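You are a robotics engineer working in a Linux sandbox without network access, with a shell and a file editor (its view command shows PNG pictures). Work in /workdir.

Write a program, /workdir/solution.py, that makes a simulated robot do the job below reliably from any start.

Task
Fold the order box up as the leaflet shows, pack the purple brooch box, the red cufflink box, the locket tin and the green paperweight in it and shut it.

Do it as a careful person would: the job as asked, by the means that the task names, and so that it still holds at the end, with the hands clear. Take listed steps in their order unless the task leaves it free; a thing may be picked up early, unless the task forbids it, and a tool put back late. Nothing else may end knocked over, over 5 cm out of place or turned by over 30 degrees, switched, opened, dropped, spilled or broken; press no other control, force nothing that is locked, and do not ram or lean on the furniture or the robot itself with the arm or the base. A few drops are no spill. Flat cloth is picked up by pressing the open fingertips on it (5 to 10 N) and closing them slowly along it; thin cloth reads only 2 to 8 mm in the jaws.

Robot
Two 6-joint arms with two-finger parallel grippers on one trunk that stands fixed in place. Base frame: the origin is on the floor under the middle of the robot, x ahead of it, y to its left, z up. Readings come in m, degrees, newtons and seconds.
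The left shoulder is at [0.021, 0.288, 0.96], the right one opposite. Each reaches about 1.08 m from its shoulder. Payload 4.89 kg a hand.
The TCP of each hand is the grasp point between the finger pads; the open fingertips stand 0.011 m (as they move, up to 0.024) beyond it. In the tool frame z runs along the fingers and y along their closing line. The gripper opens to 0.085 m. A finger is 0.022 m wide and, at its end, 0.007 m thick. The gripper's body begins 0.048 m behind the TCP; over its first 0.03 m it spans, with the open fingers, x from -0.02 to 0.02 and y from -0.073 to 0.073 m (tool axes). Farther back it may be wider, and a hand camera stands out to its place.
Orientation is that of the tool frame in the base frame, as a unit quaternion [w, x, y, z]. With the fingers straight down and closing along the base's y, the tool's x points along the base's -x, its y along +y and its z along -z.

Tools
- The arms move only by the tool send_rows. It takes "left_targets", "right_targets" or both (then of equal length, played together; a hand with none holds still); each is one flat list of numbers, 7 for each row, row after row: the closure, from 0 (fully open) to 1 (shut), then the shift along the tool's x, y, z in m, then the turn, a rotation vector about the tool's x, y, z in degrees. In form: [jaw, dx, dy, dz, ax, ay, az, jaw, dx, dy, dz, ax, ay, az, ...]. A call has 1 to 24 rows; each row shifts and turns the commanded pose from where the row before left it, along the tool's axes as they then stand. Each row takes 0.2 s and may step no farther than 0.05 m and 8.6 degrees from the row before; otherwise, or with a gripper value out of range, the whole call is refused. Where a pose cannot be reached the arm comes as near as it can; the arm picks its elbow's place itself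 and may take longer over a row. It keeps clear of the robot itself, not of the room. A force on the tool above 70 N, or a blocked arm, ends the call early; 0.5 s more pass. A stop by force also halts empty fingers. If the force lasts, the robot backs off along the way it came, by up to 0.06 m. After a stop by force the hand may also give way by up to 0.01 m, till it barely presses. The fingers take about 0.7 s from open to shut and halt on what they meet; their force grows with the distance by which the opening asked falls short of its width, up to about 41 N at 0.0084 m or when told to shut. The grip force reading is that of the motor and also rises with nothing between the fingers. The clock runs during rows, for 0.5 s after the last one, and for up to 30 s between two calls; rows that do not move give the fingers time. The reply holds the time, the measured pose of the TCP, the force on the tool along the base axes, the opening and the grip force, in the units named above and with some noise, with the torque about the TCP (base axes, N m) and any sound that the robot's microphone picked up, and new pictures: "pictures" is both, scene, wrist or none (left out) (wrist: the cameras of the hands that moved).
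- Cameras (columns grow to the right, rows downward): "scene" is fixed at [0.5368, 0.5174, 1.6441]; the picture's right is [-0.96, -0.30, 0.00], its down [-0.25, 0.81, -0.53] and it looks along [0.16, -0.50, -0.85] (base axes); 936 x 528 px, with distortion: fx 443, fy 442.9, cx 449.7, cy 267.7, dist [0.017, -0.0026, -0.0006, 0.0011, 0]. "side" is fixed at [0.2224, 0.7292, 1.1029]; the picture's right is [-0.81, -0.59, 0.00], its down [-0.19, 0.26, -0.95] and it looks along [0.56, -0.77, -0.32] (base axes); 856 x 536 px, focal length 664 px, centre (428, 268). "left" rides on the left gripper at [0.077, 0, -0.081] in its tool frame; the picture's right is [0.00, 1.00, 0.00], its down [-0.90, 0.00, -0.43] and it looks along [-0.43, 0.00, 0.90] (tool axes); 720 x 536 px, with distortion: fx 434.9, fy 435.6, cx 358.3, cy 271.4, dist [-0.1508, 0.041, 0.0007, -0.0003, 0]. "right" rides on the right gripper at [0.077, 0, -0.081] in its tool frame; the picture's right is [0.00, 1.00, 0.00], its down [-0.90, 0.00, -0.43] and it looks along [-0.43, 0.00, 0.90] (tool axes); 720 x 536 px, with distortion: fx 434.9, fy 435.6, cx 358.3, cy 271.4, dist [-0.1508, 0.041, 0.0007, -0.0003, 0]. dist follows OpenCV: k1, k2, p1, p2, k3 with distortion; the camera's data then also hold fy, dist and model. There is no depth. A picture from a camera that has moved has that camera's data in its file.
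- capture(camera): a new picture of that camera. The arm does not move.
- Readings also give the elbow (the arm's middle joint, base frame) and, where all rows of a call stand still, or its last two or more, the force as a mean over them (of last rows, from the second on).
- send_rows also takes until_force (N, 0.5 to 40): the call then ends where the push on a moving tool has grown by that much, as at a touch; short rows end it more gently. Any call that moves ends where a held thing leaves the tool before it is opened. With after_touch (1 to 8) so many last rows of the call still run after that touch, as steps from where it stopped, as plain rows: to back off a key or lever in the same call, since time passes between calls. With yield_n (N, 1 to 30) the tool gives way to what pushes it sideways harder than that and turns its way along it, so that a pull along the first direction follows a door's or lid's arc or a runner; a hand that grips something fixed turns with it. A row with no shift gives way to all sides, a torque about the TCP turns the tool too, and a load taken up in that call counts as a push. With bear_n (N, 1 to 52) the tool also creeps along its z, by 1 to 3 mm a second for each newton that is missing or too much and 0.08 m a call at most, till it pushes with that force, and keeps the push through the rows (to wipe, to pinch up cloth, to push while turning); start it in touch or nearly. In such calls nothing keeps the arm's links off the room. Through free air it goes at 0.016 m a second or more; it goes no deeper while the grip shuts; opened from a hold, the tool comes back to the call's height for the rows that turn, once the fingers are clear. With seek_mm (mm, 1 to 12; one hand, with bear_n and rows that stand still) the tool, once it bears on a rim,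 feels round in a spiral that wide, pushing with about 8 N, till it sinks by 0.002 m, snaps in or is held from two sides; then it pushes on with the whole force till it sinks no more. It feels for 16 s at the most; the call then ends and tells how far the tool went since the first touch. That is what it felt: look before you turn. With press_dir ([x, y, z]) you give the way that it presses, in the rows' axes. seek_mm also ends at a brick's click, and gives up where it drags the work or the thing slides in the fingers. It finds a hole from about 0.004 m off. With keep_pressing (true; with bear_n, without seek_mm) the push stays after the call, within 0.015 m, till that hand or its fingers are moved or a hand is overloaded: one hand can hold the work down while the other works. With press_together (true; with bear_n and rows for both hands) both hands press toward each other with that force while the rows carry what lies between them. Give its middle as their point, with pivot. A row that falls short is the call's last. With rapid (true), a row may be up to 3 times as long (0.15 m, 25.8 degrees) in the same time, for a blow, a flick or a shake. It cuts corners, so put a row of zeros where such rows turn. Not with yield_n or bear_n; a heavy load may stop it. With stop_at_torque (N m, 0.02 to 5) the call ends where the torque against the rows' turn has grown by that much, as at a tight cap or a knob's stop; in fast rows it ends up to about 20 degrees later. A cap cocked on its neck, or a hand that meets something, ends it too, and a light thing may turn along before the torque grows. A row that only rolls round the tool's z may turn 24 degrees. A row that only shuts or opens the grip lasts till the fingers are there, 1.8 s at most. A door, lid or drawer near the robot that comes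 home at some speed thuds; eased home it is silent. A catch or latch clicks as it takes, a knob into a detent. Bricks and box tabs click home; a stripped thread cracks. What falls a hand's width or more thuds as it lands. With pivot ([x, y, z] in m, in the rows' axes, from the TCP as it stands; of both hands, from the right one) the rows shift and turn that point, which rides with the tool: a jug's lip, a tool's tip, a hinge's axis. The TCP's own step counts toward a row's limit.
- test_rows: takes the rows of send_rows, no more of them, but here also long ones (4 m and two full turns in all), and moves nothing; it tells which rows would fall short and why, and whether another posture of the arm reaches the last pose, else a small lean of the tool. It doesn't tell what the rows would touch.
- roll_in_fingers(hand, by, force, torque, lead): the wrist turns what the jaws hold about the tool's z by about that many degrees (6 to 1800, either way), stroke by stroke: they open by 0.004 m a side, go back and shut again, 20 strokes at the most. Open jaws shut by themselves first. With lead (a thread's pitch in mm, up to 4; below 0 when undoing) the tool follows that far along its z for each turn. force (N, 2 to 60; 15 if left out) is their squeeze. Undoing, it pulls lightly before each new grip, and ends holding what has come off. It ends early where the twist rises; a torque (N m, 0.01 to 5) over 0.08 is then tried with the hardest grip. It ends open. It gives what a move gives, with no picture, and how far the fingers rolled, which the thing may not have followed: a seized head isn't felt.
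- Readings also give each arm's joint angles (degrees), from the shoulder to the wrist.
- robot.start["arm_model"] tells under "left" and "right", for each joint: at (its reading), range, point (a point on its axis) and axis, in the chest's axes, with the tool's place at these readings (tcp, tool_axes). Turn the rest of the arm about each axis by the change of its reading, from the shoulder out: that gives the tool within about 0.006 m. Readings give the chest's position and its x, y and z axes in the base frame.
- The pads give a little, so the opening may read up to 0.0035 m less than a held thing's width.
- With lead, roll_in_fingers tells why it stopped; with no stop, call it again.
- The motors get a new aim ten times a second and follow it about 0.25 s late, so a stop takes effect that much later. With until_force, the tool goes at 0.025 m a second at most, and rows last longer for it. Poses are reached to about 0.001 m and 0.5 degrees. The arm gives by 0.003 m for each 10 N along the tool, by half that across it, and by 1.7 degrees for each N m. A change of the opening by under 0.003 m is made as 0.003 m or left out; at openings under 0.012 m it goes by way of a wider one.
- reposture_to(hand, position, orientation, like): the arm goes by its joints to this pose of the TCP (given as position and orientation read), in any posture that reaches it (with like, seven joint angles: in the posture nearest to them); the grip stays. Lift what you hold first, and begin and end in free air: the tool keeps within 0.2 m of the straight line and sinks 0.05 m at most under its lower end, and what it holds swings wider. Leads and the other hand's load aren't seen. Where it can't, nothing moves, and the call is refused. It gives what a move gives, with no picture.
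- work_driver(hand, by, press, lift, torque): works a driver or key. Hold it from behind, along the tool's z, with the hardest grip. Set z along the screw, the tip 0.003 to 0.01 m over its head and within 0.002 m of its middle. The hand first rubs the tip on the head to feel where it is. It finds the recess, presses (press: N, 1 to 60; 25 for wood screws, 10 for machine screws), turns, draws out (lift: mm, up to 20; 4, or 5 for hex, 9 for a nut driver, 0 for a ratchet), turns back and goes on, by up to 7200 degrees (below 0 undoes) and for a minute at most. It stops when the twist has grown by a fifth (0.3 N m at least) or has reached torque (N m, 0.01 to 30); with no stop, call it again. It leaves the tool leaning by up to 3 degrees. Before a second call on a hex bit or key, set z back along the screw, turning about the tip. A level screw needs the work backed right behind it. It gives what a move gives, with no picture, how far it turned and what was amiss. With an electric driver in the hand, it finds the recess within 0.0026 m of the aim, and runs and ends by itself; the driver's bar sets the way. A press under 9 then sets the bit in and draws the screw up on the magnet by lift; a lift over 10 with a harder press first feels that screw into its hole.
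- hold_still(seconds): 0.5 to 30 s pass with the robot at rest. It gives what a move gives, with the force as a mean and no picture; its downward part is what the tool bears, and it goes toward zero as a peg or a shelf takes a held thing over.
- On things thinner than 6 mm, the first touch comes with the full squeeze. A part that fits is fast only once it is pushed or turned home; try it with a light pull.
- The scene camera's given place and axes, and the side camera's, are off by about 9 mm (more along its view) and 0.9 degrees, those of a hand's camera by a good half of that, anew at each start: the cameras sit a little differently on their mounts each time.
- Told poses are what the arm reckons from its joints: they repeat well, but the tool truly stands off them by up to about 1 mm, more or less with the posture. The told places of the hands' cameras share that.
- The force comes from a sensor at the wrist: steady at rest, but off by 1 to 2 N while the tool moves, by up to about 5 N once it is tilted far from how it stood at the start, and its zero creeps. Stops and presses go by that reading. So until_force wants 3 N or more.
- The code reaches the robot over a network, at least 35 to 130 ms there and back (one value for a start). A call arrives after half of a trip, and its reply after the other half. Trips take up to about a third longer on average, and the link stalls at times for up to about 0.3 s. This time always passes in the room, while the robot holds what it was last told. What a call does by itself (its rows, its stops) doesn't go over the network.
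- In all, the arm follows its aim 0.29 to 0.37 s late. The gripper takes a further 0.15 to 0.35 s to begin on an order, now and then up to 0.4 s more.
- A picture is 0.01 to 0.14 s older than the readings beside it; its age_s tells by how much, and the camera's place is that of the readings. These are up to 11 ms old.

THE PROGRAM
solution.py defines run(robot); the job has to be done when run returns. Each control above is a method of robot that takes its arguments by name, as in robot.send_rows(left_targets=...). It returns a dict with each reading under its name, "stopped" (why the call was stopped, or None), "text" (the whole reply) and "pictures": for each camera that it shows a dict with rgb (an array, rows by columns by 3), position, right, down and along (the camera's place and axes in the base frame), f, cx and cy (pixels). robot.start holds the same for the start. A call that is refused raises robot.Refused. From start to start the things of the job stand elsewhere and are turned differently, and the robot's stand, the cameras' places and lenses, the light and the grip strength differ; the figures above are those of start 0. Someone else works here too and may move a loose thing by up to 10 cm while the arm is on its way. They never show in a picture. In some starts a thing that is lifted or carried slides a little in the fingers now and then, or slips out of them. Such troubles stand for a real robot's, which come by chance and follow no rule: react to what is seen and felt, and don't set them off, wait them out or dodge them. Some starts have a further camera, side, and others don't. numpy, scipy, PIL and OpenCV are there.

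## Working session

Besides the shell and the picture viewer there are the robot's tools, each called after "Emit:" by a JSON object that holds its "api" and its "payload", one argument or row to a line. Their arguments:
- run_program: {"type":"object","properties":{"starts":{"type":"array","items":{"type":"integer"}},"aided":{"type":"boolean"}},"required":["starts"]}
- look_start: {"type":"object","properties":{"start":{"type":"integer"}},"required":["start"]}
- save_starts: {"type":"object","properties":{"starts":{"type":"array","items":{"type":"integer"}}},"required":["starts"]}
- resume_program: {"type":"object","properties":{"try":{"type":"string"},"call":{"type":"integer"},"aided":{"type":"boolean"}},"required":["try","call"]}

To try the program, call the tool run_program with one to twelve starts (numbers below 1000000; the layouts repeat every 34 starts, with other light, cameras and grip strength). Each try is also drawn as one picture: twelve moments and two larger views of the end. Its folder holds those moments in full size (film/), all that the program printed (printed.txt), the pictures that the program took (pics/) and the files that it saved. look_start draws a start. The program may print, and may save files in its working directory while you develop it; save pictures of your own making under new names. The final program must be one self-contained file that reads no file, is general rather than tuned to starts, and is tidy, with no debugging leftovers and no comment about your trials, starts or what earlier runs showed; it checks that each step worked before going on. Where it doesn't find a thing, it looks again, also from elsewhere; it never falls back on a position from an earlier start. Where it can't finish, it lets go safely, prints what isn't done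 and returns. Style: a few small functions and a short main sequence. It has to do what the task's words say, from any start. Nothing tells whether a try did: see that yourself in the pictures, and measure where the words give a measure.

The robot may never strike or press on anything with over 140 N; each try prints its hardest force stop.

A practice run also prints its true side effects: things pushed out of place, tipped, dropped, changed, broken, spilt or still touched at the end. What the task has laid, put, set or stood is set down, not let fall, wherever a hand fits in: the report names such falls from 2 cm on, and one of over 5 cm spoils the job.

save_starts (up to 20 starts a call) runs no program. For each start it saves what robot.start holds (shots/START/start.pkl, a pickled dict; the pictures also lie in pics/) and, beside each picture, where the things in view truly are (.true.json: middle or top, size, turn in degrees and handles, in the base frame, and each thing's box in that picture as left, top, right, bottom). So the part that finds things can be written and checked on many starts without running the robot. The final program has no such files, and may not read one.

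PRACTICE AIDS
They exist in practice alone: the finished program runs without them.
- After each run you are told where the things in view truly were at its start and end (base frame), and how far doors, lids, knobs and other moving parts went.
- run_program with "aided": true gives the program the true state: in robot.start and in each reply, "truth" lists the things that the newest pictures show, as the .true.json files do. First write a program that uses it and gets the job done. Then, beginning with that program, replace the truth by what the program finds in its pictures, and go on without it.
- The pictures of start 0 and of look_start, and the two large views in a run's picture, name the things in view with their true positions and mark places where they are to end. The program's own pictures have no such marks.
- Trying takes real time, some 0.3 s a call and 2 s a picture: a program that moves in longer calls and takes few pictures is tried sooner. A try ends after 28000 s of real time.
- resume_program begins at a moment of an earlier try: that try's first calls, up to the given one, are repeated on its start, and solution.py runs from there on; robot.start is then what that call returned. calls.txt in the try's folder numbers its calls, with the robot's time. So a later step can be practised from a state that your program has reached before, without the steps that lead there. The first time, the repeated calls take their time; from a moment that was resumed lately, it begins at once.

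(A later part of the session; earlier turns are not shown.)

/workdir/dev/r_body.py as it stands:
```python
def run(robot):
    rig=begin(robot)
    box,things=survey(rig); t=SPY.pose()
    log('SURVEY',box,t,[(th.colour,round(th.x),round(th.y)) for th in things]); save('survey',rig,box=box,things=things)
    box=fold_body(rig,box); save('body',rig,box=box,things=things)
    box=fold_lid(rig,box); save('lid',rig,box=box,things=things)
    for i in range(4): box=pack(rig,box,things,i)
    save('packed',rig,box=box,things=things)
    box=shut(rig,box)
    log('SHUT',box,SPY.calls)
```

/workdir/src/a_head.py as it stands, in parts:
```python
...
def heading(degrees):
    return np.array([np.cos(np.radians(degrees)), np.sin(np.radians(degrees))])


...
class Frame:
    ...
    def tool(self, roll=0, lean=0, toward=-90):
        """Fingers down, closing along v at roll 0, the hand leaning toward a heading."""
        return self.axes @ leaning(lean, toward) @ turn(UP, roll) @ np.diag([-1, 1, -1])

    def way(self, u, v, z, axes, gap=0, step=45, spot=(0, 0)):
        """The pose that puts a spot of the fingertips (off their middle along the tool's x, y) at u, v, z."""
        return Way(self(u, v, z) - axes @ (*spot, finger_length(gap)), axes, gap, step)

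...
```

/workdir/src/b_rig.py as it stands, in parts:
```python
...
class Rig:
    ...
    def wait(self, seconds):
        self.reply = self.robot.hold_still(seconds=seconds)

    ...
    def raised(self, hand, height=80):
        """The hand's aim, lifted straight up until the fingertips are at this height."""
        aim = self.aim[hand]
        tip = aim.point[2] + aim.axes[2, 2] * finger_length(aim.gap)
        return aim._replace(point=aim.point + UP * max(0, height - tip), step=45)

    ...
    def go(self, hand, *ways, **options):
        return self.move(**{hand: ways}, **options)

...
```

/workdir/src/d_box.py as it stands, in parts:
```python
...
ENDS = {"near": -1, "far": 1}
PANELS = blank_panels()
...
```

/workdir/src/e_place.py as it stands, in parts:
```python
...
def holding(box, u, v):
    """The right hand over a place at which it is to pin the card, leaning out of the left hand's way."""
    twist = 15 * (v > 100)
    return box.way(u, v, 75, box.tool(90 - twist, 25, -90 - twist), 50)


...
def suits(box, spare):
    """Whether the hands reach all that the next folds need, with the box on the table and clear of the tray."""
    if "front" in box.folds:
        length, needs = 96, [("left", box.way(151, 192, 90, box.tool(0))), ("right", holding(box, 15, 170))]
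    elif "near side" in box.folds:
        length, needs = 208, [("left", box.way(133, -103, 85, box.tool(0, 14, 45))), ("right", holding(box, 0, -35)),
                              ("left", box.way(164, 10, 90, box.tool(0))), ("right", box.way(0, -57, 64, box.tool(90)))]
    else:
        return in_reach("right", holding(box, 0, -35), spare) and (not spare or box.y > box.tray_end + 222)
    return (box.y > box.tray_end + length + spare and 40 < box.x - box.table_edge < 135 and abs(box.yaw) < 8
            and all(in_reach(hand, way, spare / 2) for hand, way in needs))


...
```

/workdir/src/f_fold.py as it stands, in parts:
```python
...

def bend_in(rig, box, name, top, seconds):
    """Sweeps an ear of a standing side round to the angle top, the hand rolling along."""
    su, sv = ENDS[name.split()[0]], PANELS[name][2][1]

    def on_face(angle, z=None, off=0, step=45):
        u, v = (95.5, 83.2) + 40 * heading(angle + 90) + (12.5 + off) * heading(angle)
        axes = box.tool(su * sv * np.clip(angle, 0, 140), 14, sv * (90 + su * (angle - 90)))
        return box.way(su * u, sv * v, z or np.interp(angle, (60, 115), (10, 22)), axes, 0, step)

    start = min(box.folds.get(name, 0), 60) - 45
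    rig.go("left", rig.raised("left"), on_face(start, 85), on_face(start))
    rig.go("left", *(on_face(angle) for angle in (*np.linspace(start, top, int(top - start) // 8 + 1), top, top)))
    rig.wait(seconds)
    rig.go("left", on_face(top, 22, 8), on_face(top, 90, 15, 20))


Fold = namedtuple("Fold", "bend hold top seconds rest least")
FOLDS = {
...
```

```bash
cd /workdir && cat dev/st.py
```

```text
def rise(b,h,z):
    p,R=b.cmd[h]; return (np.r_[p[:2],max(p[2],0.74+z/1000)],R,b.gap[h])
def hold(b,h,u,v,R,gap=50,z=3,depth=25,bias=(0,0)):
    W=b.W; low=11*abs(R[2,0]); du,dv=np.array(bias)*4.5-(2,0)
    b.move(**{h:[rise(b,h,110),W.tip(u,v,100,R,gap),W.tip(u,v,z+low+6,R,gap),W.tip(u,v,z+low,R,gap),W.tip(u+du,v+dv,z+low-depth,R,gap)+(6,)]},tag='hold')
def release(b,h,du=0,dv=0,z=120):
    p,R,g=rise(b,h,z)
    b.move(**{h:[(p,R,g),(p+b.W.B@[du/1e3,dv/1e3,0],R,g)]},tag='release')
def lift(b,h,hinge,out,L,R,grip):
    W=b.W; hinge=np.array(hinge,float); out=np.array(out,float)
    P=lambda w,z,*st:W.tip(*(hinge+out*(w+11)),z+1.5,R)+st
    b.move(**{h:[rise(b,h,110),P(L+9,90),P(L+9,8)]})
    b.move(**{h:[P(L+9,-1.5,5),P(L+9,-1.5)]},tag='beside')
    f0=b.force(h); push=lambda:(W.B.T@(b.force(h)-f0))[:2]@out
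    w=L-grip/3; sink=3+max(0,0.1*grip*(W.B[:2,:2]@out)[0])
    for k in range(4):
        b.move(**{h:[P(w,-1.5-sink,4)]*3},tag='edge')
        if push()>0.85*grip: break
        w-=np.clip((grip-push())/2,2,5)
    e=(W.inv(b.tip(h))[:2]-hinge)@out-11; d=e-w
    log('edge at',e,'expected',L,'d',d,'N',push())
    hinge+=out*(e+0.8-L); d+=0.8
    way=[P(L*np.cos(a)-d*k,L*np.sin(a)-1.5-sink,3) for a,k in zip(np.radians([8,16,24,32,42]),(1,1,1,0.9,0.6))]
    return P,way,push,out*(e+0.8-L)
def fold(b,hinge,out,L,top,R,secs=0,r=38,grip=24,slide=0):
    P,way,push,shift=lift(b,'left',hinge,out,L,R,grip)
    def A(a,*st):
        dv=slide*np.clip((a-90)/45,0,1); a=np.radians(a); p=P(r*np.cos(a)+1.5*np.sin(a),r*np.sin(a)-1.5*np.cos(a),*st)
        return (p[0]+b.W.B[:,1]*dv/1000,)+p[1:]
    b.move(left=way+[A(70,6),A(90,6),A(90),A(90),A(90)],tag='up')
    log('push',push())
    b.move(left=[A(a,6) for a in np.linspace(90,top,int((top-90)/12)+2)[1:]]+[A(top)]*2,tag='over')
    if secs: b.wait(secs)
    if DEBUG: b.look(tag='over')
    b.move(left=[A(a,15) for a in np.linspace(top,90,4)[1:]]+[P(8 if top>120 else 35,L+15,20),P(8 if top>120 else 35,90)],tag='back')
    return shift
def shifted(b,d): b.W=Frame(*b.W(*d,0)[:2],b.W.yaw)
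def ear(b,su,sv,top=166,secs=0):
    W=b.W
    def E(a,z=None,off=0):
        z=z or np.interp(a,[60,115],[10,22])
        t=np.radians(a); e=np.array([-np.sin(t),np.cos(t)]); n=np.array([np.cos(t),np.sin(t)])
        p=np.array([95.5,83.2])+e*40+n*(12.5+off)
        R=W.tool(su*sv*np.clip(a,0,140),14,np.degrees(np.arctan2(sv*n[1],su*n[0])))
        return W.tip(su*p[0],sv*p[1],z,R)
    b.move(left=[rise(b,'left',110),E(-45,85),E(-45)],tag='ear')
    if DEBUG>1:
        for a in range(-20,top,15): b.move(left=[E(a)+(8,)]*2,tag='a%d'%a); b.look()
    else: b.move(left=[E(a) for a in np.linspace(-45,top,int(top+45)//8+1)],tag='sweep')
    b.move(left=[E(top)]*2,tag='swept')
    if secs: b.wait(secs)
    if DEBUG: b.look(tag='swept')
    b.move(left=[E(top,22,8),E(top,90,15)+(20,)],tag='back')
def nudge(b,su):
    W=b.W; R=W.tool(0); P=lambda u,z,*st:W.tip(su*u,0,z,R)+st
    b.move(left=[rise(b,'left',110),P(128,90),P(128,25),P(112,25,8),P(105.5,25,3),P(105.5,25),P(105.5,25)],tag='nudge')
    b.look()
    b.move(left=[P(122,25,8),P(122,90)])
def carry(b,G):
    W=b.W; K=lambda F,z,gap,u=-94.5:F.tip(u,20,z,F.tool(90),gap)
    b.move(left=[rise(b,'left',110),K(W,90,50),K(W,18,50),K(W,18,0),K(W,18,0),K(W,18,0),K(W,18,0)],tag='pinch')
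    b.move(left=[K(G,18,0)],step=12,tag='carry')
    b.W=G
    b.move(left=[K(G,18,45)]*4+[K(G,90,45,-98)],tag='let go')
def s_near(b):
    hold(b,'right',0,-35,b.W.tool(90,25),gap=44,bias=(-1,0))
    shifted(b,fold(b,(-94.5,10),(-1,0),49.5,162,b.W.tool(0),secs=8))
    release(b,'right',0,-100)
def s_carry(b):
    carry(b,Frame(0.735,0.18,0))
def s_far(b):
    hold(b,'right',-10,-35,b.W.tool(90,25),gap=50,bias=(1,0))
    shifted(b,fold(b,(94.5,10),(1,0),49.5,164,b.W.tool(0),secs=8))
    b.look()
    ear(b,1,1,secs=2); ear(b,-1,1,secs=2)
    release(b,'right')
def s_ears(b):
    hold(b,'right',-35,-168,b.W.tool(90,25),gap=60)
    ear(b,1,-1,162,1)
    hold(b,'right',45,-168,b.W.tool(90,25),gap=60)
    ear(b,-1,-1,162,1)
    for su in (-1,1): nudge(b,su)
    release(b,'right',0,-60)
DEBUG=1

def s_front(b):
    W=b.W; L=104
    b.move(right=[W.tip(0,-215,130,W.tool(90))])
    hold(b,'left',0,40,W.tool(-90,20,90),gap=40,depth=20,bias=(0,-0.5))
    P,way,push,shift=lift(b,'right',(0,-86.6),(0,-1),L,W.tool(90),14)
    way=way[:3]+[P(L*np.cos(a)-k,L*np.sin(a)-12,9) for a,k in zip(np.radians([35,50,65,80]),(4,0,0,0))]
    b.move(right=way+[P(0,88,9)]*3,tag='up'); b.look()
    for w,z in((-15,85),(-28,76),(-37,64),(-41,53),(-43,46),(-43,39),(-42,32)):
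        b.move(right=[P(w,z,6)]*3,tag='over'); b.look()
    b.move(right=[P(-42,55,15),P(-25,80,15),P(10,90,15),P(70,90,20),P(90,110)],tag='back'); b.look()
def s_roll(b):
    W=b.W
    def G(v,z,lean,gap,*st):
        R=W.tool(0,lean)
        return (W(0,v,z)+R[:,1]*gap/2000-R[:,2]*tip_len(gap),R,gap)+st
    b.move(right=[G(-215,90,25,42),G(-210,50,25,42)],tag='behind')
    for v,z,lean,gap in((-140,50,25,42),(-110,48,25,42),(-95,44,25,42),(-88.5,35,25,42),(-88.5,34,12,42),(-88.5,33,0,42),(-88.5,27,0,36),(-88.5,20,0,32),(-88.5,14,0,32),(-88.5,9,0,32),(-88.5,4,0,32),(-88.5,4,0,26),(-89,4,0,20),(-89,5,0,14),(-89,6,0,8)):
        b.move(right=[G(v,z,lean,gap,7)]*4,tag='roll')
    b.move(right=[G(-89,6,0,8)[:2]+(0,)]*4,tag='squeeze'); b.look()


def wall(F,z,gap,*st): return F.tip(0,-83.4,z,F.tool(0),gap)+st
def s_shift(b):
    release(b,'left',0,100)
    G=Frame(0.735,0.04,0)
    b.move(right=[wall(G,7,0)],step=12,tag='carry'); b.W=G
    b.move(right=[wall(G,7,24)]*4+[wall(G,70,24),wall(G,70,0),wall(G,70,0),wall(G,70,0),wall(G,70,0)],tag='open'); b.look()
    b.move(right=[wall(G,54,0),wall(G,42,0,3),wall(G,42,0),wall(G,42,0)],tag='seat'); b.look()
    b.move(right=[wall(G,100,0)]); b.look()
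def s_wings(b):
    for su in (-1,1):
        hold(b,'right',-15*su,165,b.W.tool(90,25),gap=50,bias=(su,0))
        shifted(b,fold(b,(90*su,192),(su,0),41,178,b.W.tool(0),secs=8,r=32,grip=22,slide=40)); b.look()
def s_wing2(b):
    su=1
    b.move(left=[rise(b,'left',110),b.W.tip(-110,300,110,b.W.tool(0)),b.W.tip(150,300,110,b.W.tool(0))])
    hold(b,'right',-15*su,165,b.W.tool(90,25),gap=50,bias=(su,0))
    shifted(b,fold(b,(90*su,192),(su,0),41,178,b.W.tool(0),secs=8,r=32,grip=22,slide=40)); b.look()
    b.move(left=[rise(b,'left',110),b.W.tip(110,350,110,b.W.tool(-45))])
def s_flap(b):
    hold(b,'right',0,175,b.W.tool(90,25),gap=50,bias=(0,1))
    shifted(b,fold(b,(0,298.7),(0,1),41,100,b.W.tool(-90),secs=0,r=32,grip=20)); b.look()
    release(b,'right')
def edge(W,v,z,lean,gap=0,*st):
    """left finger, flank facing -v: its front tip corner at (v,z)"""
    R=W.tool(-90,lean,90)
    return (W(0,v,z)+R[:,0]*0.011-R[:,2]*tip_len(gap),R,gap)+st
def polar(r,a,c=(86.6,1.5)): return c[0]+r*np.cos(np.radians(a)),c[1]+r*np.sin(np.radians(a))
def s_raise(b):
    W=b.W
    b.move(right=[rise(b,'right',110),wall(W,100,30),wall(W,22,30)]+[wall(W,22,0)]*4,tag='pinch')
    b.move(left=[rise(b,'left',100),edge(W,335,90,0),edge(W,335,33,0),edge(W,305,33,0,0,6)],tag='flap'); b.look()
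    for a in (15,25,35,45,55):
        b.move(left=[edge(W,*polar(220.5-a/15,a),0,0,8)]*2,tag='lift%d'%a); b.look()
    b.move(left=[edge(W,*polar(222,45),0,0,12),edge(W,*polar(245,35),0,0,12),edge(W,*polar(260,25),20,0,20),edge(W,*polar(260,5),32,0,20)],tag='off'); b.look()
    for r,a,lean in((200,5,32),(198,20,40),(195,35,45),(190,50,45),(180,65,45),(150,75,42),(110,80,38),(75,85,32),(65,90,30),(65,94,30)):
        b.move(left=[edge(W,*polar(r,a),lean,0,12)]*2,tag='push%d'%a); b.look()
    b.wait(8)
    b.move(left=[edge(W,*polar(65,70),50,0,10),edge(W,*polar(130,50),55,0,15),edge(W,*polar(260,30),45,0,25),edge(W,330,200,20,0)],tag='off'); b.look()
    b.move(right=[wall(W,22,30)]*4+[wall(W,110,30)],tag='let go')
ITEMS={'purple brooch box':(52,20,(-31,35)),'red cufflink box':(40,20,(38,35)),'locket tin':(49,19,(-33,-29)),'green paperweight':(46,21,(34,-29))}
def s_pack(b):
    W=b.W; seen=b.seen
    for name,(w,h,(u,v)) in ITEMS.items():
        t=seen[name]; yaw=t['yaw']
        if 'red' in name: yaw=(yaw+90+90)%180-90
        elif 'purple' in name: yaw=(yaw+45)%90-45
        else: yaw=0
        F=Frame(*t['centre'][:2],yaw); F.c[2]=0.752; R=F.tool(90); Q=W.tool(90)
        up=lambda F,u,v,z,R,g,*st:(F.tip(u,v,z,R,w)[0],R,g)+st
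        b.move(right=[rise(b,'right',110),up(F,0,0,110,R,w+22),up(F,0,0,30,R,w+22),up(F,0,0,6,R,w+22,12)]+[up(F,0,0,6,R,w+22)],tag='at')
        b.move(right=[up(F,0,0,6,R,w-10)]*3,tag='grip')
        b.move(right=[up(F,0,0,20,R,w-10,10),up(F,0,0,100,R,w-10)]+[up(F,0,0,100,R,w-10)]*3,tag='lift')
        b.move(right=[up(W,u,v,112,Q,w-10,30),up(W,u,v,25,Q,w-10,25),up(W,u,v,9.5,Q,w-10,6),up(W,u,v,9.5,Q,w-10)],tag='set')
        b.move(right=[up(W,u,v,9.5,Q,w+7)]*3+[up(W,u,v,35,Q,w+7,10),up(W,u,v,110,Q,w+7)],tag='free')
    s=b.look('scene')
    for n in ITEMS: n in s and log(n,W.inv(s[n]['centre']),s[n]['yaw'])
def lidpt(r,lam,out=1.5):
    t=np.radians(lam); return np.array([86.6-r*np.cos(t)+out*np.sin(t),50.5+r*np.sin(t)+out*np.cos(t)])
def clamp(W,lam,lean,gap,*st,r=78):
    R=W.tool(0,lean,90); p=lidpt(r,lam)
    if lam<lean: p=lidpt(r-7,lam); off=gap/2
    else: off=gap/2+7
    return (W(0,*p)+R[:,1]*off/1000-R[:,2]*tip_len(gap),R,gap)+st
def tuck(W,v,z,*st,lean=20,gap=60):
    R=W.tool(90,lean)
    return (W(0,v,z)+R[:,0]*0.011-R[:,2]*tip_len(gap),R,gap)+st
def s_close(b):
    W=b.W
    b.move(right=[rise(b,'right',110),tuck(W,-110,110,lean=37),tuck(W,-100,32,lean=37),tuck(W,-88.5,32,4,lean=37)],tag='stop')
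    b.move(left=[edge(W,*polar(270,25),42),edge(W,*polar(200,28),42,0,20)]+[edge(W,*polar(r,a),lean,0,12) for r,a,lean in((195,38,45),(190,50,45),(180,65,45),(160,78,42))],tag='raise'); b.look()
    for r,lam,lean in((100,90,38),(90,75,30),(80,60,26),(78,50,26)):
        b.move(left=[edge(W,*lidpt(r,lam),lean,0,10)]*2,tag='lam%d'%lam); b.look()
    b.move(left=[clamp(W,50,26,0)],tag='roll'); b.look()
    b.move(left=[clamp(W,50,26,g) for g in range(5,86,5)],tag='open'); b.look()
    for lam in (35,25): b.move(left=[clamp(W,lam,28,85,8)]*2,tag='lam%d'%lam); b.look()
    b.move(left=[clamp(W,21,28,85,8)]+[clamp(W,21,28,76,8)]*4,tag='clamp'); b.look()
    def FP(f,lam=21,r=29):
        t=np.radians(lam-f); return lidpt(163.1,lam,0)+r*np.array([-np.cos(t),np.sin(t)])+1.5*np.array([np.sin(t),np.cos(t)])
    b.move(right=[tuck(W,-125,40,12,lean=37),tuck(W,-125,110,lean=15),tuck(W,*(FP(50,22.5)+(-4,6)),6,lean=15)],tag='near'); b.look()
    for f in (55,65,80,100): b.move(right=[tuck(W,*FP(f,22),4,lean=15)]*2,tag='f%d'%f); b.look()
    b.move(left=[clamp(W,l,l+8,75) for l in (19,17,15,13,12,12)],right=[tuck(W,*FP(f,l),lean=15) for f,l in ((102,20),(103,18),(104,16),(104,14),(104,13),(104,13))],tag='down'); b.look()
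    b.move(left=[clamp(W,l,l+9,74) for l in (11,9,8,7,7,7)],right=[tuck(W,v,60,lean=15) for v in (-75,-78,-82,-88,-95,-100)],tag='pass'); b.look()
    b.move(right=[tuck(W,-120,110)],tag='off'); b.look()
    b.move(left=[clamp(W,0,12,73.5,3)]+[clamp(W,0,12,73.5,3)]*2,tag='down'); b.look()
    b.move(right=[tuck(W,-50,90),tuck(W,-50,68),tuck(W,-50,56,3),tuck(W,-50,56)],tag='press'); b.look()
    b.wait(10)
    b.move(right=[tuck(W,-55,90),tuck(W,-150,120)],tag='off'); b.look()
    b.move(left=[clamp(W,0,12,85,3)]*3+[clamp(W,40,12,85,8),clamp(W,70,12,85,15,r=130)],tag='off'); b.look()
    b.wait(10); b.look()
```

```bash
cd /workdir && python3 - <<'E'
import re
p='src/f_fold.py'; s=open(p).read()
old=s[s.index('def bend_in('):s.index('Fold = namedtuple')]
new='''def on_ear(box, name, angle, z=None, off=0, step=45):
    """The shut fingers against the outer face of an ear that is folded in by this angle."""
    su, sv = ENDS[name.split()[0]], PANELS[name][2][1]
    u, v = (95.5, 83.2) + 40 * heading(angle + 90) + (12.5 + off) * heading(angle)
    axes = box.tool(su * sv * np.clip(angle, 0, 140), 14, sv * (90 + su * (angle - 90)))
    return box.way(su * u, sv * v, z or np.interp(angle, (60, 115), (10, 22)), axes, 0, step)


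def bend_in(rig, box, name, top, seconds):
    """Sweeps an ear of a standing side round to the angle top, the hand rolling along."""
    start = min(box.folds.get(name, 0), 60) - 45
    rig.go("left", rig.raised("left"), on_ear(box, name, start, 85), on_ear(box, name, start))
    rig.go("left", *(on_ear(box, name, angle) for angle in (*np.linspace(start, top, int(top - start) // 8 + 1), top, top)))
    rig.wait(seconds)
    rig.go("left", on_ear(box, name, top, 22, 8), on_ear(box, name, top, 90, 15, 20))


'''
s=s.replace(old,new); open(p,'w').write(s)
p='src/e_place.py'; s=open(p).read()
s=s.replace('''[("left", box.way(133, -103, 85, box.tool(0, 14, 45))), ("right", holding(box, 0, -35)),
''','''[*(("left", on_ear(box, "far front ear", angle, 20)) for angle in (0, 30, 60, 90, 120)),
                              ("left", on_ear(box, "far front ear", -45, 85)), ("right", holding(box, 0, -35)),
''')
open(p,'w').write(s)
E
python3 dev/mock.py 2>&1 | cut -c1-220
```

```text
0 t595 209 [(110, 220, 't21'), (110, 30, 't55')] [(71, 0, 52), (-29, 0, 40), (67, 0, 49), (67, 0, 46)] {'hands bend_in': (8, 8, 4)}
1 t579 203 [(110, 155, 't27')] [(113, 0, 52), (103, 0, 40), (64, 0, 49), (64, 0, 46)] {'hands bend_in': (8, 8, 4)}
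2 t608 212 [(110, 160, 't28'), (110, 220, 't31'), (110, 45, 't19')] [(72, 0, 52), (-28, 0, 40), (68, 0, 49), (68, 6, 46)] {'hands bend_in': (8, 8, 4), 'leaflet right pick': -3}
3 t592 209 [(110, 220, 't34'), (110, 65, 't34')] [(106, 0, 52), (6, 0, 40), (72, 0, 49), (72, 0, 46)] {'hands bend_in': (8, 8, 4)}
4 t580 203 [(110, 175, 't17')] [(48, 0, 52), (38, 0, 40), (74, 0, 49), (74, 6, 46)] {'hands bend_in': (8, 8, 4)}
5 t602 212 [(110, 160, 't20'), (110, 220, 't21'), (110, 45, 't18')] [(58, 0, 52), (138, 0, 40), (69, 0, 49), (69, 0, 46)] {'hands bend_in': (8, 8, 4)}
6 t592 209 [(110, 220, 't61'), (110, 50, 't16')] [(62, 0, 52), (52, 0, 40), (73, 0, 49), (73, 0, 46)] {'hands bend_in': (8, 8, 4)}
7 t593 209 [(110, 220, 't68'), (110, 40, 't32')] [(98, 6, 52), (88, 0, 40), (64, 0, 49), (64, 0, 46)] {'hands bend_in': (8, 8, 4)}
8 t602 212 [(110, 210, 't33'), (110, 220, 't35'), (110, 95, 't17')] [(27, 0, 52), (17, 0, 40), (68, 0, 49), (68, 0, 46)] {'hands bend_in': (8, 8, 4)}
9 t579 203 [(110, 160, 't25')] [(99, 0, 52), (89, 0, 40), (65, 0, 49), (65, 0, 46)] {'hands bend_in': (8, 8, 4)}
10 t576 203 [(110, 115, 't25')] [(96, 0, 52), (86, 0, 40), (77, 0, 49), (77, 0, 46)] {'hands bend_in': (8, 8, 4)}
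11 t581 203 [(110, 110, 't46')] [(50, 0, 52), (40, 0, 40), (76, 0, 49), (76, 0, 46)] {'hands bend_in': (8, 8, 4)}
12 t581 203 [(110, 150, 't21')] [(44, 0, 52), (34, 0, 40), (70, 0, 49), (70, 0, 46)] {'hands bend_in': (8, 8, 4)}
13 t591 209 [(110, 220, 't22'), (110, 70, 't44')] [(26, 0, 52), (106, 0, 40), (67, 0, 49), (67, 0, 46)] {'hands bend_in': (8, 8, 4)}
14 t581 203 [(110, 175, 't28')] [(90, 0, 52), (80, 0, 40), (71, 0, 49), (71, 6, 46)] {'hands bend_in': (8, 8, 4)}
15 t579 203 [(110, 110, 't33')] [(105, 0, 52), (95, 0, 40), (71, 0, 49), (71, 0, 46)] {'hands bend_in': (8, 8, 4)}
16 t590 209 [(110, 240, 't27'), (110, 130, 't21')] [(95, 0, 52), (85, 0, 40), (76, 0, 49), (76, 0, 46)] {'hands bend_in': (8, 8, 4)}
17 t595 209 [(110, 220, 't88'), (110, 30, 't99')] [(38, 0, 52), (28, 0, 40), (64, 0, 49), (64, 0, 46)] {'hands bend_in': (8, 8, 4)}
18 t605 213 [(110, 205, 't32'), (110, 220, 't47'), (110, 90, 't18')] [(113, 0, 52), (103, 0, 40), (64, 0, 49), (64, 0, 46)] {'hands bend_in': (8, 8, 4)}
19 t594 209 [(110, 220, 't42'), (110, 30, 't99')] [(94, 0, 52), (84, 0, 40), (75, 0, 49), (75, 0, 46)] {'hands bend_in': (8, 8, 4)}
20 t581 203 [(110, 140, 't40')] [(113, 0, 52), (13, 0, 40), (64, 0, 49), (64, 0, 46)] {'hands bend_in': (8, 8, 4)}
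21 t594 209 [(110, 220, 't26'), (110, 105, 't15')] [(69, 0, 52), (-31, 0, 40), (65, 0, 49), (65, 0, 46)] {'hands bend_in': (8, 8, 4)}
22 t607 212 [(110, 305, 't19'), (50, 300, 't25'), (50, 190, 't21')] [(88, 0, 52), (-12, 0, 40), (69, 6, 49), (69, 6, 46)] {'hands bend_in': (8, 8, 4)}
23 t596 209 [(110, 220, 't99'), (110, 30, 't99')] [(101, 0, 52), (1, 0, 40), (67, 0, 49), (67, 0, 46)] {'hands bend_in': (8, 8, 4), 'leaflet right pick': -3}
24 t596 209 [(110, 220, 't68'), (110, 30, 't98')] [(65, 0, 52), (-35, 0, 40), (76, 0, 49), (76, 0, 46)] {'hands bend_in': (8, 8, 4)}
25 t594 209 [(110, 220, 't25'), (110, 30, 't62')] [(110, 0, 52), (100, 0, 40), (76, 0, 49), (76, 0, 46)] {'hands bend_in': (8, 8, 4)}
26 t580 203 [(110, 130, 't4')] [(35, 0, 52), (115, 0, 40), (76, 0, 49), (76, 0, 46)] {'hands bend_in': (8, 8, 4)}
27 t580 203 [(110, 125, 't22')] [(61, 0, 52), (-39, 0, 40), (72, 0, 49), (72, 0, 46)] {'hands bend_in': (8, 8, 4)}
28 t582 203 [(110, 110, 't44')] [(111, 0, 52), (101, 0, 40), (77, 0, 49), (77, 0, 46)] {'hands bend_in': (8, 8, 4)}
29 t580 203 [(110, 155, 't25')] [(79, 0, 52), (-21, 0, 40), (75, 0, 49), (75, 0, 46)] {'hands bend_in': (8, 8, 4)}
30 t591 209 [(110, 220, 't18'), (110, 80, 't18')] [(78, 0, 52), (68, 0, 40), (74, 0, 49), (74, 0, 46)] {'hands bend_in': (8, 8, 4)}
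31 t613 215 [(100, 210, 't70'), (100, 210, 't74'), (110, 220, 't66'), (110, 95, 't45')] [(37, 0, 52), (27, 0, 40), (63, 0, 49), (63, 0, 46)] {'hands bend_in': (8, 8, 4)}
32 t592 209 [(110, 220, 't27'), (110, 30, 't17')] [(39, 0, 52), (29, 0, 40), (65, 0, 49), (65, 0, 46)] {'hands bend_in': (8, 8, 4)}
33 t581 203 [(110, 180, 't20')] [(48, 0, 52), (38, 0, 40), (74, 0, 49), (74, 6, 46)] {'hands bend_in': (8, 8, 4)}
```

```bash
cd /workdir && dev/mk r_body.py
```

```text
(no output)
```

Emit:
{"api": "run_program", "payload": {
  "starts": [34],
  "aided": true
}}

```text
start 34: the program crashed; ended at 312 s after 119 calls; force stops 0; side effects: order box is still touched; picture: runs/035_start34/film.png
truly, at the start (base frame, m): order box middle [0.765, 0.091, 0.741], turned 8.0 degrees; purple brooch box middle [0.797, -0.194, 0.762], turned -19.0 degrees; order box inside top [0.765, 0.092, 0.743], turned 8.0 degrees; red cufflink box middle [0.844, -0.312, 0.762], turned -29.0 degrees; locket tin middle [0.88, -0.229, 0.761], turned -23.0 degrees; green paperweight middle [0.762, -0.276, 0.762], turned -23.0 degrees; order box left back ear middle [0.631, 0.183, 0.741], turned to 0.0 degrees (shut 90.0, open 0.0); order box left side middle [0.647, 0.074, 0.741], turned to 0.0 degrees (shut 90.0, open 0.0); brown project board middle [0.821, -0.253, 0.746], turned -23.0 degrees; order box left lid wing middle [0.625, 0.293, 0.741], turned to 0.0 degrees (shut 90.0, open 0.0); order box back wall middle [0.749, 0.201, 0.741], turned to -0.0 degrees (shut 90.0, open 0.0); order box lid middle [0.734, 0.306, 0.741], turned to 0.0 degrees (shut 90.0, open 0.0); order box left front ear middle [0.663, -0.038, 0.741], turned to -0.0 degrees (shut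 90.0, open 0.0); order box lid flap middle [0.719, 0.406, 0.741], turned to 0.0 degrees (shut 90.0, open 0.0); order box front wall middle [0.781, -0.019, 0.741], turned to -0.0 degrees (shut 90.0, open 0.0)
truly, at the end (base frame, m): order box middle [0.733, 0.214, 0.741], turned 0.0 degrees; purple brooch box middle [0.797, -0.194, 0.762], turned -19.0 degrees; order box inside top [0.733, 0.216, 0.743], turned 0.0 degrees; red cufflink box middle [0.844, -0.312, 0.762], turned -29.0 degrees; locket tin middle [0.88, -0.229, 0.761], turned -23.0 degrees; green paperweight middle [0.762, -0.276, 0.762], turned -23.0 degrees; order box front wall middle [0.733, 0.103, 0.741], turned to -0.0 degrees (shut 90.0, open 0.0); order box wall top middle [0.733, 0.075, 0.742], turned to 6.6 degrees (shut 90.0, open 0.0); order box left front ear middle [0.669, 0.129, 0.765], turned to 87.5 degrees (shut 90.0, open 0.0); order box right front ear middle [0.798, 0.129, 0.765], turned to 87.1 degrees (shut 90.0, open 0.0); order box back wall middle [0.732, 0.325, 0.741], turned to 0.2 degrees (shut 90.0, open 0.0); order box left back ear middle [0.666, 0.295, 0.765], turned to 94.4 degrees (shut 90.0, open 0.0); order box right back ear middle [0.799, 0.298, 0.765], turned to 89.2 degrees (shut 90.0, open 0.0); order box inner wall middle [0.733, 0.047, 0.744], turned to -1.5 degrees (shut 90.0, open 0.0); order box left side middle [0.639, 0.213, 0.766], turned to 91.9 degrees (shut 90.0, open 0.0); order box right side middle [0.827, 0.214, 0.766], turned to 91.7 degrees (shut 90.0, open 0.0)
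truly, parts that move: order box left back ear turns from 90 (shut) to 0 (open) degrees: 0 at the start, -62.4 to 166.5 on the way, 94.4 at the end; order box left side turns from 90 (shut) to 0 (open) degrees: 0 at the start, 0 to 155.8 on the way, 91.9 at the end; order box left lid wing turns from 90 (shut) to 0 (open) degrees: 0 at the start, 0 to 0 on the way, 0 at the end; order box back wall turns from 90 (shut) to 0 (open) degrees: -0 at the start, -0.1 to 0.2 on the way, 0.2 at the end; order box lid turns from 90 (shut) to 0 (open) degrees: 0 at the start, -0.1 to 0 on the way, -0.1 at the end; order box left front ear turns from 90 (shut) to 0 (open) degrees: -0 at the start, -62.4 to 158.1 on the way, 87.5 at the end; order box lid flap turns from 90 (shut) to 0 (open) degrees: 0 at the start, 0 to 0 on the way, 0 at the end; order box front wall turns from 90 (shut) to 0 (open) degrees: -0 at the start, -0.2 to 0.2 on the way, -0 at the end
Traceback (most recent call last):
  File "solution.py", line 1041, in run
    box=fold_body(rig,box); save('body',rig,box=box,things=things)
  File "solution.py", line 961, in fold_body
    box = roll_front(rig, square_sides(rig, box))
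  File "solution.py", line 748, in roll_front
    raise Trouble("the front wall does not close over the ears")
<run_path>.Trouble: the front wall does not close over the ears
```

```bash
cd /workdir && dev/lg . 210 | grep -vE "travel|calibrated|find " | tail -90
```

```text
035_start34
SURVEY Box(x=np.float64(764.9383450406783), y=np.float64(91.08326183867487), yaw=np.float64(8.095090942287726), folds={}, table_edge=np.float64(632.9383450406783), tray_end=np.float64(-127.92351071721505)) Fram
STATE survey call 17
 36.2 #18 pinned l tip [0.6 82. 271.2] err [0.6 -1. 0.7] a0.2 F [-0.2 -0.7 -0.3] g85.0 
 36.2 #18 pinned r tip [0.4 -35.8 75.1] err [0.4 -0.7 0.] a0.1 F [-0.4 -0.5 -0.6] g50.4 
 BOX #19 pinned 765.0 91.8 8.0 mv 0.9 mis 0.003 | err [0.3 0.9] -0.1 
 39.0 #20 press r tip [-1. -35.4 6.5] err [5.2 -0.6 23.1] a1.2 F [-0. -1. 41.7] g53.6 
 BOX #21 pinned 765.0 91.6 8.0 mv 0.2 mis 0.002 | err [0.3 0.7] -0.1 
 44.7 #22 edge_grip l tip [-163.6 9.3 0.3] err [0.4 -0.8 0.3] a0.3 F [-0.1 -0.5 -0.4] g0.0 
 46.9 #23 edge_grip l tip [-153.3 9.4 -1.2] err [-6.1 -0.7 1.8] a1.0 F [-20.8 0.2 7.6] g0.0 
 48.3 #24 edge_grip l tip [-152.7 9.8 -1.2] err [-7.5 -0.3 1.8] a1.2 F [-23.7 2.1 8.4] g0.0 
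 58.0 #26 bend_up l tip [-69.3 9.2 21.3] err [-1. -0.8 6.6] a0.2 F [-12.3 2.1 18.3] g0.0 
 69.4 #28 bend_up l tip [-111.4 9.7 91.] err [0.6 -0.3 -0.5] a0.2 F [-0.5 -0.4 -0.2] g0.0 
 72.6 #29 look l tip [0.9 82.6 269.7] err [0.9 -0.4 -0.8] a0.1 F [-0.9 -0.5 0.] g85.0 
 BOX #30 fold 768.3 91.7 7.3 mv 5.2 mis 0.010 ns=92.7 | err [-0.2 1.] -0.4 nbe=-33.7 nfe=-33.7 ns=92.2
 78.2 #32 slide l tip [-94.9 20.3 74.9] err [-0.3 0.3 -0.2] a0.3 F [0. -0.7 0.2] g40.4 
 78.2 #32 slide r tip [-200.7 -399.1 199.5] err [0.1 0.4 -0.5] a0.3 F [-0.2 0.3 0.1] g0.0 
 80.2 #33 slide l tip [-94.7 20.7 17.8] err [-0.2 0.5 -0.1] a0.4 F [-0.1 -0.4 -0.] g2.7 
 83.8 #34 slide l tip [-111.5 159.3 18.1] err [-0.9 0.7 0.2] a0.0 F [0.4 -1.2 -0.4] g2.7 
 85.8 #35 slide l tip [-95.2 20.6 75.6] err [-0.7 0.6 0.6] a0.0 F [0.3 0. -0.5] g36.0 
 88.6 #36 slide r tip [0.1 -199.7 99.9] err [0.2 0.3 -0.1] a0.3 F [-0.2 -0.2 0.4] g0.0 
 90.5 #37 look l tip [-0.8 88.3 271.4] err [-0.8 0.3 1.] a0.3 F [-0.2 -0.7 -0.1] g84.8 
 BOX #38 placed 731.4 214.3 -0.4 mv 2.8 mis 0.009 | err [-0. 1.5] -0.3 nbe=-33.7 nfe=-33.7 ns=89.9
 93.2 #39 pinned r tip [-9.9 -34.8 74.7] err [0. 0.3 -0.4] a0.3 F [-0.2 -1. -0.5] g50.4 
 BOX #40 pinned 731.2 214.2 -0.4 mv 0.3 mis 0.009 | err [-0.2 1.5] -0.3 nbe=-33.7 nfe=-33.7 ns=89.9
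 96.0 #41 press r tip [-7.7 -34.8 6.7] err [0.1 0.4 23.2] a1.0 F [-11.9 -4. 41.4] g54.5 
 BOX #42 pinned 731.4 214.3 -0.4 mv 0.3 mis 0.009 | err [0. 1.6] -0.3 nbe=-33.7 nfe=-33.7 ns=89.9
 101.7 #43 edge_grip l tip [163. 10.8 0.8] err [-1.1 0.9 0.8] a0.2 F [0.1 -0.2 -0.3] g0.0 
 103.9 #44 edge_grip l tip [154.9 11. 0.2] err [7.4 1. 5.7] a1.8 F [24.8 -2. 4.1] g0.0 
 113.7 #46 bend_up l tip [73.1 10.3 22.6] err [2.6 0.4 9.2] a1.0 F [10.4 -1.8 16.3] g0.0 
 125.0 #48 bend_up l tip [112.3 10. 91.6] err [-2. 0. 0.1] a0.2 F [0.2 -0.1 -0.5] g0.0 
 128.2 #49 look l tip [-2. 82.7 270.8] err [-2. -0.3 0.3] a0.2 F [0. -0.5 0.2] g85.0 
 BOX #50 fold 729.6 215.3 -0.2 mv 2.7 mis 0.015 fs=90.8 | err [-1.8 1.7] -0.5 fbe=-35.8 ffe=-35.8 fs=92.8 nbe=-33.7 nfe=-33.7 ns=89.9
 131.6 #52 pinned r tip [-9.8 -34.7 74.9] err [0.2 0.4 -0.3] a0.2 F [0.3 -1.3 -0.6] g51.2 
 BOX #53 pinned 729.6 214.8 -0.2 mv 0.7 mis 0.013 | err [-1.8 1.4] -0.5 fbe=-35.8 ffe=-35.8 fs=92.8 nbe=-33.7 nfe=-33.7 ns=89.9
 135.1 #54 press r tip [-9.8 -34.8 6.8] err [2.2 0.3 23.5] a0.5 F [-3.7 -3.5 40.6] g53.2 
 BOX #55 pinned 729.8 215.0 -0.2 mv 0.4 mis 0.016 | err [-1.5 1.6] -0.5 fbe=-35.8 ffe=-35.8 fs=92.8 nbe=-33.7 nfe=-33.7 ns=89.9
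 139.8 #56 bend_in l tip [130.3 104. 9.9] err [-2.2 1.2 -0.1] a0.6 F [1. 0.1 -0.1] g0.0 
 147.2 #58 bend_in l tip [71.3 47.5 22.4] err [-2.4 0. 0.4] a0.3 F [-0.5 -0.5 0.4] g0.0 
 151.6 #60 bend_in l tip [56.8 51.2 89.8] err [-2.3 0.1 -0.2] a0.3 F [-0.5 -0.5 -0.6] g0.0 
 154.1 #61 look l tip [-1.5 82.9 270.9] err [-1.5 -0.2 0.4] a0.2 F [-0.2 -0.6 -0.3] g85.0 
 BOX #62 fold 730.0 215.1 -0.2 mv 0.3 mis 0.017 fs=79.9 fbe=92.4 | err [-1.7 1.5] -0.6 fbe=89.4 ffe=-35.7 fs=82.1 nbe=-33.7 nfe=-33.6 ns=89.9
 156.9 #64 pinned r tip [-9.9 -35.4 75.5] err [0.1 -0.4 0.4] a0.1 F [-0.2 -0.5 -0.8] g50.4 
 BOX #65 pinned 730.0 215.2 -0.2 mv 0.2 mis 0.016 | err [-1.4 1.6] -0.5 fbe=89.4 ffe=-35.7 fs=82.1 nbe=-33.7 nfe=-33.6 ns=89.9
 160.4 #66 press r tip [-9.8 -35. 6.7] err [2.3 0. 23.4] a0.9 F [-4.3 -4.3 41.3] g53.2 
 BOX #67 pinned 729.9 215.0 -0.2 mv 0.3 mis 0.018 | err [-1.6 1.4] -0.5 fbe=89.4 ffe=-35.6 fs=82.1 nbe=-33.7 nfe=-33.6 ns=89.9
 164.4 #68 bend_in l tip [-134.9 102. 10.7] err [-2.2 -0.7 0.7] a0.4 F [0.3 -1.3 0.5] g0.0 
 171.9 #70 bend_in l tip [-75.1 47.4 22.6] err [-1.4 -0. 0.6] a0.4 F [1.3 0.6 -0.2] g0.0 
 176.2 #72 bend_in l tip [-60.5 50.9 89.7] err [-1.3 -0.1 -0.3] a0.4 F [-0. 0.2 -0.4] g0.0 
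 183.6 #74 look l tip [-1.6 82.6 270.9] err [-1.6 -0.4 0.5] a0.2 F [-0.2 -0.6 -0.6] g84.8 
 BOX #75 fold 730.5 215.1 -0.1 mv 0.9 mis 0.016 ns=62.0 nbe=97.1 | err [-1.3 1.1] -0.7 fbe=89.3 ffe=-35.6 fs=82.1 nbe=94.5 nfe=-33.6 ns=80.3
 187.9 #77 pinned l tip [-0.2 7.8 271.2] err [-0.2 -0.1 0.8] a0.1 F [0.2 -0.2 -0.6] g84.8 
 187.9 #77 pinned r tip [-35.2 -168.1 75.2] err [-0.3 -0.1 0.2] a0.1 F [-0.1 -0.3 -0.6] g50.0 
 BOX #78 pinned 731.5 213.9 0.3 mv 2.4 mis 0.020 | err [-0.1 0.2] -0.2 fbe=89.3 ffe=-35.6 fs=82.1 nbe=94.5 nfe=-33.6 ns=80.3
 191.4 #79 press r tip [-34.9 -167.9 6.5] err [2.2 0.2 23.2] a0.8 F [-4.6 -3.1 45.8] g53.2 
 BOX #80 pinned 731.5 214.2 0.2 mv 0.4 mis 0.020 | err [-0.1 0.5] -0.3 fbe=89.3 ffe=-35.6 fs=82.1 nbe=94.5 nfe=-33.6 ns=80.3
 195.2 #81 bend_in l tip [132. -102.5 12.4] err [-0.7 0.2 2.4] a0.2 F [0.2 0.1 -0.4] g0.0 
 203.3 #83 bend_in l tip [71.1 -49. 23.8] err [-0.2 -0. 1.8] a0.3 F [-0.5 -1. 0.2] g0.0 
 206.7 #85 bend_in l tip [56.5 -53.3 90.8] err [-0.6 0.4 0.8] a0.3 F [-0. -0.9 -0.3] g0.0 
 214.1 #87 look l tip [-0.9 7.4 271.6] err [-0.9 -0.5 1.2] a0.4 F [-0.3 -0.1 -0.1] g84.8 
 BOX #88 fold 732.3 214.4 0.2 mv 0.9 mis 0.008 ffe=88.1 fs=79.2 | err [0.7 0.4] -0.3 fbe=89.3 ffe=87.1 fs=79.8 nbe=94.5 nfe=-33.6 ns=80.3
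 217.1 #90 pinned r tip [44.6 -168.2 75.5] err [-0.3 -0.2 0.4] a0.2 F [0.2 -0.2 -0.9] g50.4 
 BOX #91 pinned 732.0 214.1 0.2 mv 0.5 mis 0.007 | err [0.7 0.5] -0.1 fbe=89.3 ffe=87.1 fs=79.8 nbe=94.5 nfe=-33.6 ns=80.3
 220.6 #92 press r tip [45.6 -167.8 6.5] err [2.6 0.3 23.2] a0.6 F [-5.6 -0.7 41.] g53.2 
 BOX #93 pinned 732.0 214.1 0.2 mv 0.2 mis 0.006 | err [0.4 0.5] -0.1 fbe=89.3 ffe=87.1 fs=79.8 nbe=94.5 nfe=-33.6 ns=80.3
 224.5 #94 bend_in l tip [-132.2 -103.7 11.8] err [0.2 -1.1 1.8] a0.5 F [0.1 -0.6 0.4] g0.0 
 231.7 #96 bend_in l tip [-71.4 -50. 23.7] err [-0.2 -1.1 1.7] a0.4 F [0.7 -0.5 -0.4] g0.0 
 235.0 #98 bend_in l tip [-57.6 -53.9 91.4] err [-0.7 -0.4 1.4] a0.4 F [0.3 0.2 -0.8] g0.0 
 237.4 #99 look l tip [-0.9 7.5 272.6] err [-0.9 -0.5 2.2] a0.4 F [-0.1 -0.2 -0.5] g84.8 
 BOX #100 fold 732.1 214.1 0.2 mv 0.2 mis 0.002 ns=79.2 nfe=86.6 | err [0.5 0.5] -0.1 fbe=89.3 ffe=87.1 fs=79.8 nbe=94.5 nfe=87.6 ns=78.8
 245.3 #102 square_sides l tip [-122.6 -0.2 93.] err [-0.2 -0.3 1.5] a0.4 F [-0. -0.1 -0.1] g0.0 
 250.9 #103 square_sides l tip [122. 0. 93.3] err [-0.6 -0.1 1.8] a0.4 F [0.3 -0.4 0.] g0.0 
 254.1 #104 look l tip [-0. 7.2 272.2] err [-0.1 -0.8 1.7] a0.3 F [-0.2 -0.4 -0.4] g85.0 
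 BOX #105 square_sides 732.4 213.8 0.2 mv 0.4 mis 0.002 ns=92.3 fs=91.7 | err [0.7 0.2] -0.2 fbe=89.3 ffe=87.1 fs=91.9 nbe=94.5 nfe=87.5 ns=91.9
 262.6 #107 press l tip [-0.2 39.8 5.7] err [1.6 1.8 18.5] a0.6 F [-4.6 2.9 35.2] g52.8 
 267.0 #108 edge_grip r tip [-0.2 -210.7 0.8] err [-0.2 -0.1 0.8] a0.3 F [-0. 0.2 0.3] g0.0 
 268.9 #109 edge_grip r tip [0.4 -200.3 -0.2] err [0.5 -3.3 2.8] a0.4 F [-1.7 -8.4 8.3] g0.0 
 270.3 #110 edge_grip r tip [0.4 -200.3 -0.2] err [0.5 -5.8 2.8] a0.7 F [-1.2 -14.3 9.] g0.0 
 285.6 #113 roll_front r tip [0.8 -55.7 32.6] err [0.8 -0.6 -0.9] a0.3 F [0.3 0.2 0.2] g0.0 
 288.8 #114 roll_front r tip [0. -187.4 110.5] err [-0. -0.4 -1.] a0.1 F [-0.3 -0.2 -0.4] g0.0 
 310.1 #118 roll_front r tip [-0.5 -85.5 4.3] err [-0.4 -0.5 -1.7] a0.1 F [0.2 0.5 -0.2] g8.4 
 312.1 #119 roll_front r tip [-0.2 -85.3 4.3] err [-0.2 -0.3 -2.] a0.0 F [0.3 0.6 -0.2] g0.0 
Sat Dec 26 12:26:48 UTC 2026
```

```bash
cd /workdir && ls runs/035_start34 runs/035_start34/film; tail -12 runs/035_start34/calls.txt | cut -c1-150; grep -l "up right" runs/*/log.txt | tail -5; for d in $(grep -l " over " runs/*/log.txt | tail -12); do grep -c "" $d | tr '\n' ' '; echo $d; done
```

```text
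runs/035_start34:
calls.txt
film
film.png
log.txt
pics
printed.txt
solution.py
state_survey.pkl
truth_004_left.json
truth_006_left.json
truth_008_left.json
truth_010_left.json
truth_013_right.json
truth_015_right.json
truth_017_right.json
truth_019_left.json
truth_021_left.json
truth_030_left.json
truth_038_left.json
truth_040_left.json
truth_042_left.json
truth_050_left.json
truth_053_left.json
truth_055_left.json
truth_062_left.json
truth_065_left.json
truth_067_left.json
truth_075_left.json
truth_078_left.json
truth_080_left.json
truth_088_left.json
truth_091_left.json
truth_093_left.json
truth_100_left.json
truth_105_left.json

runs/035_start34/film:
00_0s.png
01_18s.png
02_39s.png
03_67s.png
04_84s.png
05_102s.png
06_130s.png
07_156s.png
08_184s.png
09_221s.png
10_267s.png
11_312s.png
108 267.0 s send_rows
109 268.9 s send_rows
110 270.3 s send_rows
111 275.9 s send_rows
112 281.5 s send_rows
113 285.6 s send_rows
114 288.8 s send_rows
115 294.4 s send_rows
116 300.0 s send_rows
117 305.6 s send_rows
118 310.1 s send_rows
119 312.1 s send_rows
62 runs/014_start0/log.txt
34 runs/015_start0/log.txt
88 runs/016_start0/log.txt
59 runs/017_start0/log.txt
74 runs/018_start0/log.txt
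73 runs/018_start13/log.txt
38 runs/019_start0/log.txt
67 runs/020_start0/log.txt
225 runs/022_start0/log.txt
137 runs/023_start0/log.txt
33 runs/025_start0/log.txt
80 runs/027_start0/log.txt
```

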